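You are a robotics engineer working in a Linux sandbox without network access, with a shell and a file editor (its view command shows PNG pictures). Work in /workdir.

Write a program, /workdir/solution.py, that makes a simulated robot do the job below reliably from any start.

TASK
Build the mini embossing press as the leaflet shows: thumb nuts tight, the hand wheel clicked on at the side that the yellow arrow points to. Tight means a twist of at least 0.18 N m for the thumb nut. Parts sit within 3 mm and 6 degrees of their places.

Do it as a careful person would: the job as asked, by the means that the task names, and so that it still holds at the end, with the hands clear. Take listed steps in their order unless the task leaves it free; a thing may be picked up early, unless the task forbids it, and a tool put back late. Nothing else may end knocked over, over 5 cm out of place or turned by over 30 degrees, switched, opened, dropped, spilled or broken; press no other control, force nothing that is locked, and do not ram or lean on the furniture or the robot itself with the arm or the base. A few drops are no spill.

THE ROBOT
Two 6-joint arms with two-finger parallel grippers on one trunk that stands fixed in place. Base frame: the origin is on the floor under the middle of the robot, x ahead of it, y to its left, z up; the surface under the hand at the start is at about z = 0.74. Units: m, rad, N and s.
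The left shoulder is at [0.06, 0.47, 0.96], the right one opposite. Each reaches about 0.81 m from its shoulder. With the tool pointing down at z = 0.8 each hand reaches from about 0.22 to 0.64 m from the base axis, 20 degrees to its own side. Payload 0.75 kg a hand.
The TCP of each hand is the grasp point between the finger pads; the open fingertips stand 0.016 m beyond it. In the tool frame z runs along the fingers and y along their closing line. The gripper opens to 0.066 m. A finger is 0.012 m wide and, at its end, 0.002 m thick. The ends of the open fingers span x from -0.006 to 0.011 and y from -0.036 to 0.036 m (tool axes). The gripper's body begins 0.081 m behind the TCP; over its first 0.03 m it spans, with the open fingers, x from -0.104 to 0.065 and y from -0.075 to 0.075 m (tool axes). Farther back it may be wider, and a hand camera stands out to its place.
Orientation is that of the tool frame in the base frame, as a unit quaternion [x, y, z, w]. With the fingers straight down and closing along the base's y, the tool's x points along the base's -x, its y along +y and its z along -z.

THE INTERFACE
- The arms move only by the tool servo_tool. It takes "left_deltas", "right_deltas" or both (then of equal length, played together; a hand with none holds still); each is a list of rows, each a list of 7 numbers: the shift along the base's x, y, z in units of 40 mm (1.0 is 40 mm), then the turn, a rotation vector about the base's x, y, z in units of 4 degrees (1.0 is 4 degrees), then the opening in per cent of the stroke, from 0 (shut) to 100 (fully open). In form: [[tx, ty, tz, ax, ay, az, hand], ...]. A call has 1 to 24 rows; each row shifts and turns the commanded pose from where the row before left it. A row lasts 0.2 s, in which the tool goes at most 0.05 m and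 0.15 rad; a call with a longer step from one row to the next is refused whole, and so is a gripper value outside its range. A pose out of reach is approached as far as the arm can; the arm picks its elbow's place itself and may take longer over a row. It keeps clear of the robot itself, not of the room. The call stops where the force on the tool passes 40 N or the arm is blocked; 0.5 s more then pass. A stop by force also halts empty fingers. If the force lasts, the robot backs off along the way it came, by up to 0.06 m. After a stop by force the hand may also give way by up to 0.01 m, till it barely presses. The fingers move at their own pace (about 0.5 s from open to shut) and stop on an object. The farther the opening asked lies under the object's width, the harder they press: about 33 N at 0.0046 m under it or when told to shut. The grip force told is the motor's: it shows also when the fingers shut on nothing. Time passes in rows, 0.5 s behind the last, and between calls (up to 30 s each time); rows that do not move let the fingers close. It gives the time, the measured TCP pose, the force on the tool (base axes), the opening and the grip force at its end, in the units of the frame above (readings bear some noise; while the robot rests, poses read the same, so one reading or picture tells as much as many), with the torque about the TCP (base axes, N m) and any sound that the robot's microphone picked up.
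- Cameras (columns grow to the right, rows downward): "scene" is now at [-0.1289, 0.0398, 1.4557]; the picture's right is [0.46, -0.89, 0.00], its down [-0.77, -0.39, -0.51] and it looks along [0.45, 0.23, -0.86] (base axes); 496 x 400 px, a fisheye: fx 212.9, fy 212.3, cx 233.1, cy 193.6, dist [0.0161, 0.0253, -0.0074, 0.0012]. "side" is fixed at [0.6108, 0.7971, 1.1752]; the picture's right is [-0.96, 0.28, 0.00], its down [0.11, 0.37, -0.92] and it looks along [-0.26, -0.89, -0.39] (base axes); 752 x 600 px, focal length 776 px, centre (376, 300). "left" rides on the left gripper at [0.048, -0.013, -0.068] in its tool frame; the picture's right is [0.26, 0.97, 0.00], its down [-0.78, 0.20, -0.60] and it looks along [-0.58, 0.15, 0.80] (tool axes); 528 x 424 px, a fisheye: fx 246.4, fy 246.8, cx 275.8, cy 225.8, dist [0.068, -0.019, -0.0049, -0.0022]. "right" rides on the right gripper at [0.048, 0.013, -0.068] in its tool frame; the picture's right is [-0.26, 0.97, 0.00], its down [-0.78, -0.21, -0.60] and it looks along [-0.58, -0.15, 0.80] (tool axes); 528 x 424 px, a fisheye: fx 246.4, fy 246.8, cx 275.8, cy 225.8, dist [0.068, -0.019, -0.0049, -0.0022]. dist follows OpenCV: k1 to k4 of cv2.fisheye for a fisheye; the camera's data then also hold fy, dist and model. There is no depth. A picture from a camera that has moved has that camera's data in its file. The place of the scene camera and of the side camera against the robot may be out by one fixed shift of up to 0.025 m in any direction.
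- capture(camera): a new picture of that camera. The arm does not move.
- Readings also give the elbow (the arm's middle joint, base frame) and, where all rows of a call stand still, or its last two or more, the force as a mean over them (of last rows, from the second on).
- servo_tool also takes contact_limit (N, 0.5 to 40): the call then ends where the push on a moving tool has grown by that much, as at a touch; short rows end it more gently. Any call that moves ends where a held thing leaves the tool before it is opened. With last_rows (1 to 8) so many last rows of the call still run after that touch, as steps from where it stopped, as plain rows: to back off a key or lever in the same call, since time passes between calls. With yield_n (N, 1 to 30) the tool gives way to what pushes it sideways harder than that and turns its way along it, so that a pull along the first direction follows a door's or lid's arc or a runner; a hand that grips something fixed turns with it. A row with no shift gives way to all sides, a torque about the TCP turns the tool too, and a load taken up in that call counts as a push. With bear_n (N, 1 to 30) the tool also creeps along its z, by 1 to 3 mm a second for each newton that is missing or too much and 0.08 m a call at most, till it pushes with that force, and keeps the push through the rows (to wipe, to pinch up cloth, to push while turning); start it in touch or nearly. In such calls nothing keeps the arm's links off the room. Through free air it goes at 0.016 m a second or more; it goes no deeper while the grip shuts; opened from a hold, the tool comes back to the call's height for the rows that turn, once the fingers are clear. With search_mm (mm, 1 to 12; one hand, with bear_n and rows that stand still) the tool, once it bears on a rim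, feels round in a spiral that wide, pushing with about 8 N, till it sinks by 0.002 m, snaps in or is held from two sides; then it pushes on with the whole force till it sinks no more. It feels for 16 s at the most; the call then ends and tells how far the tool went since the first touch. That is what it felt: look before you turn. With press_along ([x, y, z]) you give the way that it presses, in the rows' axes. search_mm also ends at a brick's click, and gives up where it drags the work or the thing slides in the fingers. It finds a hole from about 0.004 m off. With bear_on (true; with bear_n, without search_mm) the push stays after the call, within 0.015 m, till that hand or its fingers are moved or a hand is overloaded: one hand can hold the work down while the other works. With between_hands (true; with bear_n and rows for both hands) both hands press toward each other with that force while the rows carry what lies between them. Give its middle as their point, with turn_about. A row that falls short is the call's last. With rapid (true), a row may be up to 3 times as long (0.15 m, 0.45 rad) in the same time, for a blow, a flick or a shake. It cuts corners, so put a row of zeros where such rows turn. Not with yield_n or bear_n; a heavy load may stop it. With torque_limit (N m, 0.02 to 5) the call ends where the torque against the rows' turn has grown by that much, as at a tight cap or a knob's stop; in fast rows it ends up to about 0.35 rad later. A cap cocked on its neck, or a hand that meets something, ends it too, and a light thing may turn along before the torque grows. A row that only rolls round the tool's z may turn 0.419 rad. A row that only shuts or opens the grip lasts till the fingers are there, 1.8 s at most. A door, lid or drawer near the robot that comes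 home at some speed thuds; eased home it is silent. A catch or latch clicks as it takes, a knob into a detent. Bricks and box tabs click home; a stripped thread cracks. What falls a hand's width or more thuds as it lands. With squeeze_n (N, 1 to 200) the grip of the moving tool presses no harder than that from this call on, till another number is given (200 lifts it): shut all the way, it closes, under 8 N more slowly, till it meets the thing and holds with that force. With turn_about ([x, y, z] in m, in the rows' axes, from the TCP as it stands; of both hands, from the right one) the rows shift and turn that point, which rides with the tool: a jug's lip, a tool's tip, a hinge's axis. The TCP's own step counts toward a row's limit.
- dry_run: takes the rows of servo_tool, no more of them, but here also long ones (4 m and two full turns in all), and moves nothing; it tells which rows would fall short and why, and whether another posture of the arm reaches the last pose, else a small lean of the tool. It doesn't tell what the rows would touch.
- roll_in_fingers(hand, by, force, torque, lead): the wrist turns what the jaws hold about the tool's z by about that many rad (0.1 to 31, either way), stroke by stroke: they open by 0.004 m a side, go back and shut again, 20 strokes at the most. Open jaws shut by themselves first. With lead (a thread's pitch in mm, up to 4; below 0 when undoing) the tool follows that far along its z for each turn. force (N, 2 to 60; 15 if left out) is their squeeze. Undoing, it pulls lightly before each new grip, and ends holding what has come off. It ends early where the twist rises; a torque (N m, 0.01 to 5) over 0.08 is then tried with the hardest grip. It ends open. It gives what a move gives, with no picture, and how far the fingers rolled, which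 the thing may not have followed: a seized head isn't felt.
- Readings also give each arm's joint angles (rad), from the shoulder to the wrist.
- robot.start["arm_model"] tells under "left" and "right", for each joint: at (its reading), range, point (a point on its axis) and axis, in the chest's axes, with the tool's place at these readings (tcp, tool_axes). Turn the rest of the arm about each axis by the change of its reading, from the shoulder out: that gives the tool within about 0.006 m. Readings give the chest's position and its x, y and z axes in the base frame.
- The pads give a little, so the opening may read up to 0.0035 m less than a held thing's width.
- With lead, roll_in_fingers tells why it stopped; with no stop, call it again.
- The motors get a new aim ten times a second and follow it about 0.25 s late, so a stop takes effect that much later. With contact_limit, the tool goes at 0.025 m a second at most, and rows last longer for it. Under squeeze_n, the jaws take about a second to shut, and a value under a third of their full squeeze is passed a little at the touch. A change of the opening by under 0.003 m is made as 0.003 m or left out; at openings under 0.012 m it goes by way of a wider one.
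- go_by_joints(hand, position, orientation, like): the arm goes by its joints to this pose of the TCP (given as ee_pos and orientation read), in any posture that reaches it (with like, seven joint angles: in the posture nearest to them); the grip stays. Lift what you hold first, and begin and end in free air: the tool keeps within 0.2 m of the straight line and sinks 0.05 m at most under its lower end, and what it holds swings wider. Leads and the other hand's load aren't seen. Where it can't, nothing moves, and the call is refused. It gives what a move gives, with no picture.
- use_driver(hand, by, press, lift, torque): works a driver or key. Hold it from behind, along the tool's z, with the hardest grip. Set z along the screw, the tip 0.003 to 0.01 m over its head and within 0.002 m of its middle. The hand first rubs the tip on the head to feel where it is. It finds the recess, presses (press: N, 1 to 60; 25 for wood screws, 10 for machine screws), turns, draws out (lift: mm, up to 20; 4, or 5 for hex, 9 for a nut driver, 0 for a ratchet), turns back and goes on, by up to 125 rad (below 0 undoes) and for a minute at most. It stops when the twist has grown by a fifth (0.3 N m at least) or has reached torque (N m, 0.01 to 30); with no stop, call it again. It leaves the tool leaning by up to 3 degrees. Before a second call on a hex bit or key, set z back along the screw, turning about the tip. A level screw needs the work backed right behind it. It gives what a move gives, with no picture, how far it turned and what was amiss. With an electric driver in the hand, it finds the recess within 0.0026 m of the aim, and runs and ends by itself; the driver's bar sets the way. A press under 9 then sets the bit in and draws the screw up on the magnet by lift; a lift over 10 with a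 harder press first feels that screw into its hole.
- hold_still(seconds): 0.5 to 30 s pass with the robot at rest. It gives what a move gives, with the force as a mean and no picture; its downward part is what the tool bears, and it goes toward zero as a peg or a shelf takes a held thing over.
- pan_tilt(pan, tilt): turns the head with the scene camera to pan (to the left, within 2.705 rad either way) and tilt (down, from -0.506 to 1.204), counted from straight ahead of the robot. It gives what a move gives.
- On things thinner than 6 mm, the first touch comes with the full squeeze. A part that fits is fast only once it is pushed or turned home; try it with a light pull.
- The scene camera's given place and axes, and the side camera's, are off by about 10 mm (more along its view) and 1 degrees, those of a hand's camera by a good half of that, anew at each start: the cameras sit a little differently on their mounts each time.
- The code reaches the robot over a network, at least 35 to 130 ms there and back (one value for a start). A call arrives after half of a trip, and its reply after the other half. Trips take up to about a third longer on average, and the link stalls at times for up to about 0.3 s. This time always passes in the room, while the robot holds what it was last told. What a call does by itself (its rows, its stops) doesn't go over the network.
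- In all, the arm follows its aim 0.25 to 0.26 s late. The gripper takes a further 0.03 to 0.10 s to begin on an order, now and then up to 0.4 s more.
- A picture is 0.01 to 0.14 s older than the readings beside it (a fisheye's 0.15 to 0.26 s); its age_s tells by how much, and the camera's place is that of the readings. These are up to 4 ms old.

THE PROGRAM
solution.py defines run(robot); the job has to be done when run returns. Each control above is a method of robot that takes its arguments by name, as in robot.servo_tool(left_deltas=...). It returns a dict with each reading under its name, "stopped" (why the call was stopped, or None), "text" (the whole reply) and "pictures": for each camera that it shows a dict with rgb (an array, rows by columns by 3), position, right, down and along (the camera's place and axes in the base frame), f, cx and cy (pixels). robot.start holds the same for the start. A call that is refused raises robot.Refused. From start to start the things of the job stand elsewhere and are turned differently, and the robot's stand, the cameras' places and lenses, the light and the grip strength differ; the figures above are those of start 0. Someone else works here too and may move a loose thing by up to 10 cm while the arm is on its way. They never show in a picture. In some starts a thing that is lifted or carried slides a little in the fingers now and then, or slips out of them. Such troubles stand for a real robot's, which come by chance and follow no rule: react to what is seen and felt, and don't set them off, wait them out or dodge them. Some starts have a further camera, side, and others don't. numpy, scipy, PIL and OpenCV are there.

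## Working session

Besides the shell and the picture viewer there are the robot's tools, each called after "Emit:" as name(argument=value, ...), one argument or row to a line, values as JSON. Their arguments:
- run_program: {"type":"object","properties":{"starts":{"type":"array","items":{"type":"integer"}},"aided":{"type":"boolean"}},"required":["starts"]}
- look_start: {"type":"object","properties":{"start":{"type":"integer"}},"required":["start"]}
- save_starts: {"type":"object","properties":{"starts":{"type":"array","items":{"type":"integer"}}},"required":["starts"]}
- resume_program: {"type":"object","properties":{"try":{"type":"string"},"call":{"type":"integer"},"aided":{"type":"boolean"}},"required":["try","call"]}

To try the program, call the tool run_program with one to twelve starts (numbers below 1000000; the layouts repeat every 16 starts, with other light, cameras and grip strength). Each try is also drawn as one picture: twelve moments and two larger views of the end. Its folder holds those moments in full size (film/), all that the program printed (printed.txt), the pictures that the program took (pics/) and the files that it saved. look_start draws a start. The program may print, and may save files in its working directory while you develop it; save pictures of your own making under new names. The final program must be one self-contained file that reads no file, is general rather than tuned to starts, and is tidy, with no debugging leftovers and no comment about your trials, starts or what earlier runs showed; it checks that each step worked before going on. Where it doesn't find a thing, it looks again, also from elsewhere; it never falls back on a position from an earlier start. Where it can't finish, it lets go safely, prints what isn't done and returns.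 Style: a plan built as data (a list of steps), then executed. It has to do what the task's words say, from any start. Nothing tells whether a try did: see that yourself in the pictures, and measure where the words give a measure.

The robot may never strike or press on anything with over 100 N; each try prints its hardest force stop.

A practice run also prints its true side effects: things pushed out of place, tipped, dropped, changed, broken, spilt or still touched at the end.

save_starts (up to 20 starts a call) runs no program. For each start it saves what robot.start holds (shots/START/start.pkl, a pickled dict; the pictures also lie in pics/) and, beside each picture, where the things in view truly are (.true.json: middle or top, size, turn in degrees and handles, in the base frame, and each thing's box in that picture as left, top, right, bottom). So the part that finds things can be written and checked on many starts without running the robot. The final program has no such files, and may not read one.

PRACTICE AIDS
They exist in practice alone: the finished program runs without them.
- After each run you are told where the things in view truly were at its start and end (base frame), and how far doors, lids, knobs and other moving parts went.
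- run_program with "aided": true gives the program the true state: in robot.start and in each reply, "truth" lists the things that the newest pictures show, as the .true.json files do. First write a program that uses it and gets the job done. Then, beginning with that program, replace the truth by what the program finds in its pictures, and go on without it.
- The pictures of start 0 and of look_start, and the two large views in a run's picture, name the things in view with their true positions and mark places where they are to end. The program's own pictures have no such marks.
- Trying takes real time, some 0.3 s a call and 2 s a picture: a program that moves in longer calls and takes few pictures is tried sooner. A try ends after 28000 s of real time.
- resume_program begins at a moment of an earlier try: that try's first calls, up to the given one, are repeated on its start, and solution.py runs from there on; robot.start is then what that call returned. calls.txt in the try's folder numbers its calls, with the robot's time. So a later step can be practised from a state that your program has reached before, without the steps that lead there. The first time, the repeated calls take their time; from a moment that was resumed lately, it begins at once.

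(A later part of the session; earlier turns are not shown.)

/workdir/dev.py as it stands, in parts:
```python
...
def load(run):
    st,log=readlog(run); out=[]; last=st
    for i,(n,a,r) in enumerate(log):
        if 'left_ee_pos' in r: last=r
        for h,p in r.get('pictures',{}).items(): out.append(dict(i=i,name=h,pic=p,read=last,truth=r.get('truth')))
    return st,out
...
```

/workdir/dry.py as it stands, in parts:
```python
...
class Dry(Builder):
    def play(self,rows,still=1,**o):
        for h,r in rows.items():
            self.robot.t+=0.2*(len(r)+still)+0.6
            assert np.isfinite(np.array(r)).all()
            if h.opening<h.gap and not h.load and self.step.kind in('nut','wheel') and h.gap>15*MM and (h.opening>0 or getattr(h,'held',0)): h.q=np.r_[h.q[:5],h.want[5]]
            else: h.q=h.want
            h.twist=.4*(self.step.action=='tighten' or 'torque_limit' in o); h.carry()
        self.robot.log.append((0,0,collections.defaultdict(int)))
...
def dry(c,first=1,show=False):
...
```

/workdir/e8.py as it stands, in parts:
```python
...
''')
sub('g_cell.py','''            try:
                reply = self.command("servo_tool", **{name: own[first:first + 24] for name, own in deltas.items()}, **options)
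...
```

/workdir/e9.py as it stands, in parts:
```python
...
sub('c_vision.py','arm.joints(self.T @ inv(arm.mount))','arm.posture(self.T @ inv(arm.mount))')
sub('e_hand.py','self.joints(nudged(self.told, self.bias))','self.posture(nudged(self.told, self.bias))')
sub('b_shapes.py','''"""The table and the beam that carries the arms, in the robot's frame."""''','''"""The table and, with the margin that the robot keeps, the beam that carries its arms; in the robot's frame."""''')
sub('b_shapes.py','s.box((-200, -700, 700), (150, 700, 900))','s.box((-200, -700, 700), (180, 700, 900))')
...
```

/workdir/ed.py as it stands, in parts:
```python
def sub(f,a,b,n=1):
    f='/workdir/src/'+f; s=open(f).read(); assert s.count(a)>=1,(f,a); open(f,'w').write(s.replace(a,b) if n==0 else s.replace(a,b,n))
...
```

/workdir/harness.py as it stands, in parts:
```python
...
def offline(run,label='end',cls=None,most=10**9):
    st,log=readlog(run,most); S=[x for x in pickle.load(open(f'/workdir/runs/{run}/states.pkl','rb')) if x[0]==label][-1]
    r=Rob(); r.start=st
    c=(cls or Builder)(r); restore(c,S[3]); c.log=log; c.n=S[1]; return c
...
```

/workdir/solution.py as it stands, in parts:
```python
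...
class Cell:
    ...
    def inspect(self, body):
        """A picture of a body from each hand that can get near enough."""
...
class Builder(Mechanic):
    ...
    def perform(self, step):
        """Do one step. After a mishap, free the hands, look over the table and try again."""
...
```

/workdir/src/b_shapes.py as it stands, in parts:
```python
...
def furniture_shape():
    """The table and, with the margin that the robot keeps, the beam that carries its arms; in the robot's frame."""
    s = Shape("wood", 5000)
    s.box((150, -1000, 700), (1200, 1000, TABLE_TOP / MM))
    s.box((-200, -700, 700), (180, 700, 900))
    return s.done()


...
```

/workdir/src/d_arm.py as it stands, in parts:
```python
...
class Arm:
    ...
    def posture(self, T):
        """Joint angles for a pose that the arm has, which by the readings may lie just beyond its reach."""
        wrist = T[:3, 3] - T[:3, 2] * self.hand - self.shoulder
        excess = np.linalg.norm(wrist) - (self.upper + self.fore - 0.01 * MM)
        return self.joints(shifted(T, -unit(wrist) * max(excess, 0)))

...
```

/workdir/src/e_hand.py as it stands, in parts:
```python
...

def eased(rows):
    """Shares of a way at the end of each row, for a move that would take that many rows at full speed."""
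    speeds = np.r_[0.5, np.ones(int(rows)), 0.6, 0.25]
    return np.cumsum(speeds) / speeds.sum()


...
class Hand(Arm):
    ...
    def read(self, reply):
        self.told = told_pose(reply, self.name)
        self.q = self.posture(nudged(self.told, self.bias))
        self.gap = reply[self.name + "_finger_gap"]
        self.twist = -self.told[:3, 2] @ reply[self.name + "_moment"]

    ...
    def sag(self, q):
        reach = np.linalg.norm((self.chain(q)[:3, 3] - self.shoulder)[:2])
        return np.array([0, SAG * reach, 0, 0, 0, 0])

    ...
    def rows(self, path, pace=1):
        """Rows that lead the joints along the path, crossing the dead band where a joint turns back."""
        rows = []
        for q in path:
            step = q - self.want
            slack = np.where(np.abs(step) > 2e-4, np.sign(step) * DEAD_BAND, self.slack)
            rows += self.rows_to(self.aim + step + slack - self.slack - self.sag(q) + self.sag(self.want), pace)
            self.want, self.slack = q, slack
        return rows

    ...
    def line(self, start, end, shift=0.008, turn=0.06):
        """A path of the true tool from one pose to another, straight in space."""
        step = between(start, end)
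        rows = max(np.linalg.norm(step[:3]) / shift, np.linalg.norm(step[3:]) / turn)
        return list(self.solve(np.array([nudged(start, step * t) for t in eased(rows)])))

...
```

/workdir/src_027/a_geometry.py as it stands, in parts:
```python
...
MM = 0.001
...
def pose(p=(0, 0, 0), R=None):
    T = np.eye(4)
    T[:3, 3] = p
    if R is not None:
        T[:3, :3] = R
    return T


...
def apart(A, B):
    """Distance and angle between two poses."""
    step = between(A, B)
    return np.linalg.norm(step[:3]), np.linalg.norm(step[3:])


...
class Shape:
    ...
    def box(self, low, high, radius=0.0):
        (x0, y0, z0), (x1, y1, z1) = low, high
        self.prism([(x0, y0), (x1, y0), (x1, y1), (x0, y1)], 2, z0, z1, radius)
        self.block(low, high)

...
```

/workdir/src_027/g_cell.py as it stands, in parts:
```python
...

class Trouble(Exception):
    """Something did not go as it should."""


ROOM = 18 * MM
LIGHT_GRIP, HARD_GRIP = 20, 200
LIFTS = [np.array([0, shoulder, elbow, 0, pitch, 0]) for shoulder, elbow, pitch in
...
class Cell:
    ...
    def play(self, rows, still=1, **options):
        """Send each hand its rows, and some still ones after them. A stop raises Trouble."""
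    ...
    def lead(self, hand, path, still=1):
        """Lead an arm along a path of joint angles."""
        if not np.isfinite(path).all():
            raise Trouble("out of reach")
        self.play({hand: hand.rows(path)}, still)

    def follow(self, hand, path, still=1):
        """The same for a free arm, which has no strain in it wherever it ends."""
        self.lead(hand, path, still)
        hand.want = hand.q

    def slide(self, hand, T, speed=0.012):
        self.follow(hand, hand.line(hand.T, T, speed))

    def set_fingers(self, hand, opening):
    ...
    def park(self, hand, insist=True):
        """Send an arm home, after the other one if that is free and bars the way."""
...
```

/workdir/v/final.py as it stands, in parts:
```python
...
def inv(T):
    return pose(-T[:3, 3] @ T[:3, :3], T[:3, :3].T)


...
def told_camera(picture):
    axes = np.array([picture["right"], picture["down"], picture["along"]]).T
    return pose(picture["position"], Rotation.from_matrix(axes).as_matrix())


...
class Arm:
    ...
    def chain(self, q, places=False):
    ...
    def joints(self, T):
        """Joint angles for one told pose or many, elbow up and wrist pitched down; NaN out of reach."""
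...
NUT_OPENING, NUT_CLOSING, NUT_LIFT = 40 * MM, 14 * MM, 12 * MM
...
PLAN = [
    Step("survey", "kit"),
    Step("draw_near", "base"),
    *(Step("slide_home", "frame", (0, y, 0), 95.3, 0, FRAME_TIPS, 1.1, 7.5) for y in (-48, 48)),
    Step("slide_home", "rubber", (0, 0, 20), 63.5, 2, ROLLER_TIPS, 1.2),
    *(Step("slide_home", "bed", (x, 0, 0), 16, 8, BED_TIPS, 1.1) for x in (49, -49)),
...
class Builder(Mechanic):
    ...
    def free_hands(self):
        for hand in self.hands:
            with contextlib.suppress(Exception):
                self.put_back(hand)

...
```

View /workdir/v/a.png

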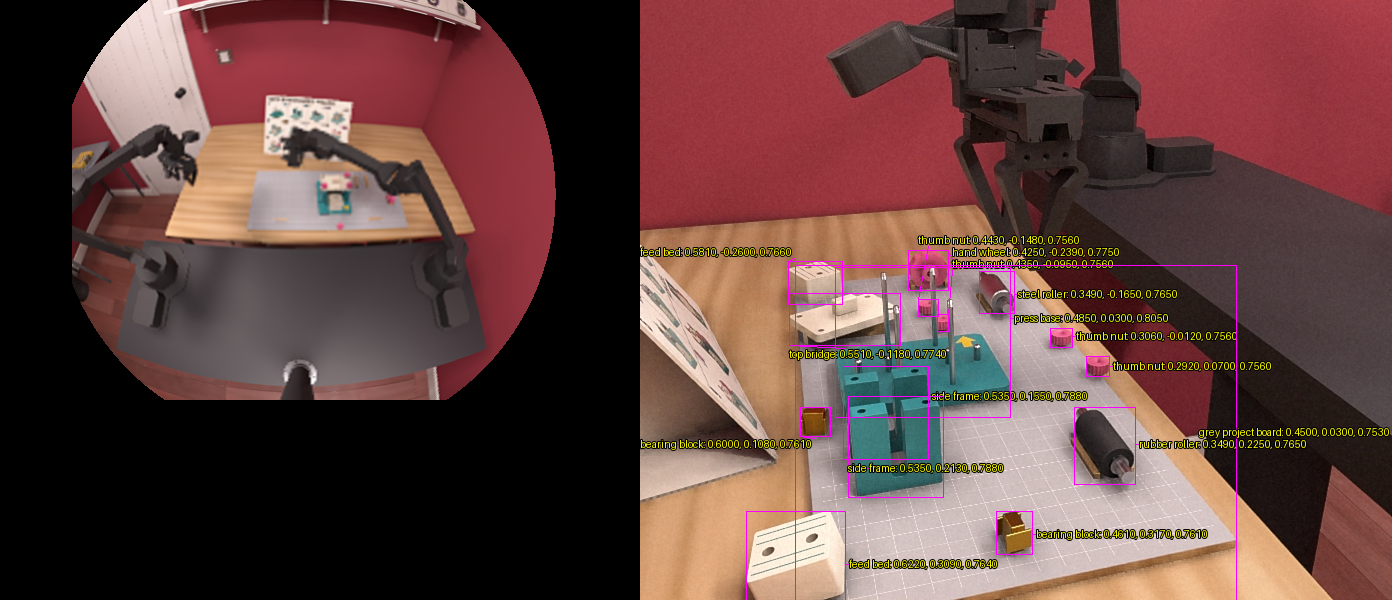

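```bash
cd /workdir; export OMP_NUM_THREADS=1; pkill -f dry.py; cat /tmp/d1.txt; cat > e10.py <<'EOF'
from ed import *
sub('b_shapes.py','''"""The table and, with the margin that the robot keeps, the beam that carries its arms; in the robot's frame."""''','''"""The table, the slab that carries the arms and some room over it, in the robot's frame."""''')
sub('b_shapes.py','    s.box((-200, -700, 700), (180, 700, 900))\n','    s.box((-200, -700, 700), (190, 700, 825))\n    s.box((-200, -700, 700), (150, 700, 900))\n')
sub('g_cell.py','''        self.follow(hand, hand.line(hand.T, T, speed))
''','''        """Move a free tool straight to a pose."""
        self.lead(hand, hand.line(hand.T, T, speed))
        if apart(hand.T, T)[0] > HELD_BACK:
            raise Trouble("the arm is held back")
        hand.want = hand.q
''')
sub('g_cell.py','ROOM = 18 * MM\n','ROOM, HELD_BACK = 18 * MM, 35 * MM\n')
s=open('/workdir/dry.py').read()
s=s.replace("and h.gap>15*MM and (h.opening>0 or getattr(h,'held',0))","and h.gap>15*MM and h.opening<20*MM and (h.opening>0 or getattr(h,'held',0))")
open('/workdir/dry.py','w').write(s)
EOF
python e10.py; sleep 1; pkill -f dry.py; sleep 1; ps aux | grep dry.py | head -3
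```

```text
agent    10953  0.0  0.0   4320  2624 ?        S    07:26   0:00 grep dry.py
```

```bash
cd /workdir; export OMP_NUM_THREADS=1; for i in 1 2 3 4 5; do pkill -f dry.py; sleep 0.7; done; ps aux | grep -c "dry.py"; (python dry.py 026_start96 026_start98 026_start99 026_start100 026_start103 026_start104 > /tmp/d1.txt 2>&1 & python dry.py 026_start106 026_start108 026_start109 026_start110 026_start111 > /tmp/d2.txt 2>&1; wait); cat /tmp/d1.txt /tmp/d2.txt
```

```text
1
026_start96 bas:[-96. -24.]['nut', 'nut'];[-96. -24.]['nut'];[-96. -24.][]|fra:l24 0.4|fra:l12 0.2|rub:l0 0.2|bed:r6 2.5[14s]|bed:l18 0.3|blo:l24 1.2|blo:l24,l0 2.4;l0 0.9|ste:r12 0.1|bri:r6 1.3|nut:r0 0.5|nut:r0 0.5|nut:l0 0.4|nut:r18,l12,l0 6.0;l12,l0 3.2;l0 0.5[21s]|wheel FAIL the arm is held back t=964 183
026_start98 bas:[-104.  -40.]['nut', 'block'];[-104.  -40.]['block'];[-104.  -40.][]|fra:l30,r36 1.8;r36 0.6|fra:l42 0.7|rub:r37,r12 3.2;r12 1.2[44s]|bed:r0 0.4|bed:l18,r42 2.2;r42 1.0|blo:r30 1.2|blo:l42 1.5|ste:r0 0.0|bri:r0 0.6|nut:r0 0.5|nut:r0 0.4|nut:r0 0.5|nut:l6,r0 2.7;r0 0.8|wheel FAIL the arm is held back t=954 215
026_start99 bas:[-104.   -8.]['nut', 'nut'];[-104.   -8.]['nut'];[-104.   -8.][]|fra:l18,r24 1.4;r24 0.3|fra:l24 0.3|rub:l21 0.9|bed:r6 0.3|bed:l18 0.6|blo:l54,r0 3.7;r0 1.3[34s]|blo:r42 4.2;r12,l54 4.0;l54 2.0[39s]|ste:r0 0.0|bri:r0 0.4|nut:r0 0.4|nut:r0 0.4|nut:r0 0.5|nut:r0 0.5|wheel FAIL the arm is held back t=993 237
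026_start100 bas:[-72. -24.][]|fra:l30 0.4|fra:l6 0.2|rub:l6 0.3|bed:l12 2.2|bed:r12 0.3|blo:l30 1.2|blo:l36 4.0;l54 1.9[17s]|ste:r12 0.1|bri:r54 1.2|nut:r0 0.5|nut:r0 0.7|nut:l0 0.5|nut:r18,l0 3.4;l0 0.5|wheel FAIL the arm is held back t=902 267
026_start103 bas:[-104.  -24.]['nut', 'nut'];[-104.  -24.]['nut'];[-104.  -24.][]|fra:l24 0.3|fra:l6 0.2|rub:l0 0.2|bed:l6 1.2|bed:r6 0.2|blo:l18 1.2|blo:l54 2.0[13s]|ste:r12 0.1|bri:r60 1.2|nut:r0 0.5|nut:r0 0.5|nut:l0 0.4|nut:r36,l36,l0 8.0;l30,l0 4.0;l0 0.4[40s]|wheel FAIL the arm is held back t=938 292
026_start104 bas:[-48. -16.][]|fra:r42 0.9|fra:l30 0.3|rub:l23 1.2|bed:r6 0.3|bed:l30 0.7|blo:r0 0.9|blo:l36,r0 2.6;r0 0.9|ste:r6 0.0|bri:r0 0.4|nut:r0 0.5|nut:r0 0.4|nut:r0 0.4|nut:r0 0.6|wheel FAIL the arm is held back t=838 314
026_start106 bas:[-80.  24.]['nut'];[-80.  24.][]|fra:l6 0.2|fra:l0 0.2|rub:l0 0.2|bed:l6 0.3|bed:r6 0.3|blo:l0 0.9|blo:l0 1.0|ste:r12 0.2|bri:r12 1.3|nut:l0 0.4|nut:l0 0.6|nut:r0,l0 2.1;l0 0.5|nut:r6,l0 2.4;l0 0.5|wheel FAIL the arm is held back t=885 183
026_start108 bas:[-104.  -16.]['nut', 'nut'];[-104.  -16.]['nut'];[-104.  -16.][]|fra:l24 0.3|fra:l12 0.2|rub:l0 0.2|bed:l6 1.0|bed:r6 0.2|blo:l30 1.1|blo:l0 0.9|ste:r12 0.1|bri:r12 0.8|nut:r0 0.4|nut:r0 0.5|nut:l0 0.4|nut:r18,l12,l0 6.0;l12,l0 3.2;l0 0.4[23s]|wheel FAIL the arm is held back t=945 206
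026_start109 bas:[-104.   -8.]['nut', 'block'];[-104.   -8.]['block'];[-104.   -8.][]|fra:l18,r24 1.3;r24 0.3|fra:l24 0.3|rub:l21 0.8|bed:r6 0.3|bed:l18 0.5|blo:r0 0.9|blo:l18 1.1|ste:r0 0.0|bri:r6 0.7|nut:r0 0.4|nut:r0 0.4|nut:r0 0.4|nut:r12,r0 2.9;r0 0.7|wheel FAIL the arm is held back t=936 232
026_start110 bas:[-104.    8.]['nut', 'nut'];[-104.    8.]['nut'];[-104.    8.][]|fra:l6 0.2|fra:l6 0.2|rub:l0 0.2|bed:l6 0.3|bed:r24 0.7|blo:l0 0.9|blo:l42 1.8|ste:r23 0.4|bri:r48 1.7|nut:l0 0.4|nut:l0 0.5|nut:r0,l0 2.3;l0 0.5|nut:r6,l0 2.5;l0 0.5|wheel FAIL the arm is held back t=959 252
026_start111 bas:[-40.  -8.][]|fra:r36 0.6|fra:l54 1.2|rub:r6 0.8|bed:r6 0.3|bed:l12,r6 1.2;r6 0.2|blo:r0 0.9|blo:l6,r0 1.8;r0 0.9|ste:r6 0.1|bri:r30 1.1|nut:r0 0.3|nut:r0 0.4|nut:r0 0.7|nut:r6,l36,r0 4.2;l42,r0 3.2;r0 0.5[28s]|wheel FAIL the arm is held back t=922 277
```

```bash
cd /workdir; export OMP_NUM_THREADS=1; mkdir -p /tmp/rp; cat > t105.py <<'EOF'
import sys,pickle,os,inspect,numpy as np
run=sys.argv[1]; os.makedirs('/tmp/rp/'+run,exist_ok=True); os.chdir('/tmp/rp/'+run)
G={'__name__':'replay'}; exec(compile(open(f'/workdir/runs/{run}/solution.py').read(),'s','exec'),G)
f=open(f'/workdir/runs/{run}/log.pk','rb'); st,n=pickle.load(f)
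class Diverged(BaseException): pass
class R:
    start=st; log=[]; t=0
    class Refused(Exception): pass
    def __getattr__(s,name):
        def call(**k):
            n,a,r=pickle.load(f); s.log.append(0)
            if n!=name or set(a)!=set(k): raise Diverged(len(s.log))
            return r
        return call
B=G['Builder']; old=B.slide; M=[]
def slide(self,hand,T,speed=0.012):
    old(self,hand,T,speed); M.append((round(G['apart'](hand.T,T)[0]*1e3),inspect.stack()[1].function,step.kind))
B.slide=slide
c=B(R())
try:
    for step in G['PLAN']: c.perform(step)
except Diverged as e: print('diverged',e)
print(run,len(c.robot.log),len(M),sorted(M)[::-1][:8],M[-4:])
EOF
(for r in 106 98; do python t105.py 026_start$r; done > /tmp/d1.txt 2>&1 & for r in 101 110; do python t105.py 026_start$r; done > /tmp/d2.txt 2>&1; wait); cat /tmp/d1.txt /tmp/d2.txt
```

```text
026_start106 928 96 [(14, 'seat_nut', 'nut'), (11, 'seat_nut', 'nut'), (10, 'seat_nut', 'nut'), (7, 'take', 'frame'), (7, 'take', 'bridge'), (7, 'take', 'block'), (7, 'seat_nut', 'nut'), (7, 'bring', 'block')] [(2, 'bring', 'wheel'), (4, 'bring', 'wheel'), (1, 'click_on', 'wheel'), (2, 'let_go', 'wheel')]
026_start98 873 108 [(21, 'seat_nut', 'nut'), (13, 'take', 'frame'), (12, 'take', 'rubber'), (11, 'take', 'rubber'), (11, 'take', 'frame'), (10, 'take', 'frame'), (9, 'seat_nut', 'nut'), (8, 'take', 'bed')] [(2, 'bring', 'wheel'), (3, 'bring', 'wheel'), (5, 'click_on', 'wheel'), (2, 'let_go', 'wheel')]
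026_start101 952 109 [(24, 'seat_nut', 'nut'), (14, 'seat_nut', 'nut'), (9, 'take', 'frame'), (9, 'take', 'frame'), (9, 'seat_nut', 'nut'), (7, 'take', 'bridge'), (7, 'seat_nut', 'nut'), (6, 'take', 'bed')] [(1, 'bring', 'wheel'), (2, 'bring', 'wheel'), (0, 'click_on', 'wheel'), (1, 'let_go', 'wheel')]
026_start110 871 99 [(10, 'seat_nut', 'nut'), (10, 'seat_nut', 'nut'), (8, 'take', 'block'), (8, 'seat_nut', 'nut'), (7, 'seat_nut', 'nut'), (7, 'bring', 'nut'), (6, 'take', 'frame'), (6, 'take', 'frame')] [(1, 'bring', 'wheel'), (2, 'bring', 'wheel'), (2, 'click_on', 'wheel'), (2, 'let_go', 'wheel')]
```

```bash
cd /workdir; export OMP_NUM_THREADS=1; cat > e11.py <<'EOF'
from ed import *
sub('g_cell.py','''class Trouble(Exception):
    """Something did not go as it should."""


''','')
sub('e_hand.py','''def eased(rows):''','''class Trouble(Exception):
    """Something did not go as it should."""


def eased(rows):''')
sub('g_cell.py','''        if not np.isfinite(path).all():
            raise Trouble("out of reach")
        self.play({hand: hand.rows(path)}, still)''','''        self.play({hand: hand.rows(path)}, still)''')
sub('e_hand.py','''        rows = []
        for q in path:''','''        if not np.isfinite(path).all():
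            raise Trouble("out of reach")
        rows = []
        for q in path:''')
s=open('/workdir/dry.py').read()
s=s.replace("self.step.kind in('nut','wheel') and","(self.step.kind=='nut' or h.gap>50*MM and getattr(h,'hop',None) and h.hop.source.part.kind=='wheel' and self.step.kind=='wheel' and h.way_out is not None) and")
open('/workdir/dry.py','w').write(s)
EOF
python e11.py; python final.py solution.py; python lint.py solution.py; diff final_027.py solution.py; cat > t106.py <<'EOF'
# a straight elbow: readings stay finite, and there is a way home
from dry import *
c=offline('026_start96',13,Dry,0); del c.log; c.robot.log=[]; c.step=PLAN[0]
h=c.hands[0]
T=told_camera(json.load(open('/workdir/runs/027_start20005/pics/1386_left.json')))@inv(h.mount)
print(h.joints(T),h.posture(T),apart(h.chain(h.posture(T)),T))
h.q=h.want=h.posture(T); h.aim=h.q-h.sag(h.q); h.opening=h.gap=NUT_OPENING
c.free_hands(); c.park(h); print(h.q)
EOF
(python t106.py > /tmp/d1.txt 2>&1 & python dry.py 026_start106 > /tmp/d2.txt 2>&1; wait); cat /tmp/d1.txt /tmp/d2.txt
```

```text
unused attrs []
unused local survey {'step'}
unused local draw_near {'step'}
unused local withdraw {'step'}
298c298
<     """The table and the beam that carries the arms, in the robot's frame."""
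---
>     """The table, the slab that carries the arms and some room over it, in the robot's frame."""
300a301
>     s.box((-200, -700, 700), (190, 700, 825))
485c486
<             self.q = arm.joints(self.T @ inv(arm.mount))
---
>             self.q = arm.posture(self.T @ inv(arm.mount))
826a828,833
>     def posture(self, T):
>         """Joint angles for a pose that the arm has, which by the readings may lie just beyond its reach."""
>         wrist = T[:3, 3] - T[:3, 2] * self.hand - self.shoulder
>         excess = np.linalg.norm(wrist) - (self.upper + self.fore - 0.01 * MM)
>         return self.joints(shifted(T, -unit(wrist) * max(excess, 0)))
> 
879a887,890
> class Trouble(Exception):
>     """Something did not go as it should."""
> 
> 
920c931
<         self.q = self.joints(nudged(self.told, self.bias))
---
>         self.q = self.posture(nudged(self.told, self.bias))
981a993,994
>         if not np.isfinite(path).all():
>             raise Trouble("out of reach")
1219,1223c1232
< class Trouble(Exception):
<     """Something did not go as it should."""
< 
< 
< ROOM = 18 * MM
---
> ROOM, HELD_BACK = 18 * MM, 35 * MM
1318,1319d1326
<         if not np.isfinite(path).all():
<             raise Trouble("out of reach")
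1328c1335,1339
<         self.follow(hand, hand.line(hand.T, T, speed))
---
>         """Move a free tool straight to a pose."""
>         self.lead(hand, hand.line(hand.T, T, speed))
>         if apart(hand.T, T)[0] > HELD_BACK:
>             raise Trouble("the arm is held back")
>         hand.want = hand.q
2250a2262
> SHOULDER_LIFT = np.array([0, -0.035, 0, 0, 0, 0])
2398a2411,2414
>     def lift_off(self, hand):
>         """Rise further by the shoulder alone, as the elbow may have no reach to spare."""
>         self.follow(hand, hand.ramp(hand.want, hand.want + SHOULDER_LIFT))
> 
2414c2430
<         self.slide(hand, backed(hand.T, NUT_LIFT))
---
>         self.lift_off(hand)
2439c2455
<                 return self.slide(hand, backed(hand.T, NUT_LIFT))
---
>                 return self.lift_off(hand)
[0.81  nan  nan  nan  nan  nan] [ 0.81  1.08  0.21 -0.05  1.86  2.64] (np.float64(0.0004794975993111549), np.float64(2.0928113996214346e-16))
[ 0.3  -0.23  2.02  0.04  1.35 -0.13]
026_start106 bas:[-80.  24.]['nut'];[-80.  24.][]|fra:l6 0.2|fra:l0 0.2|rub:l0 0.2|bed:l6 0.3|bed:r6 0.3|blo:l0 0.9|blo:l0 1.0|ste:r12 0.2|bri:r12 1.3|nut:l0 0.4|nut:l0 0.6|nut:r0,l0 2.1;l0 0.5|nut:r6,l0 2.4;l0 0.5|whe:r0 0.2;braceTrue t=903 182
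```

```bash
cd /workdir; cp solution.py final_028.py; cp -r src src_028
```

```text
(no output)
```

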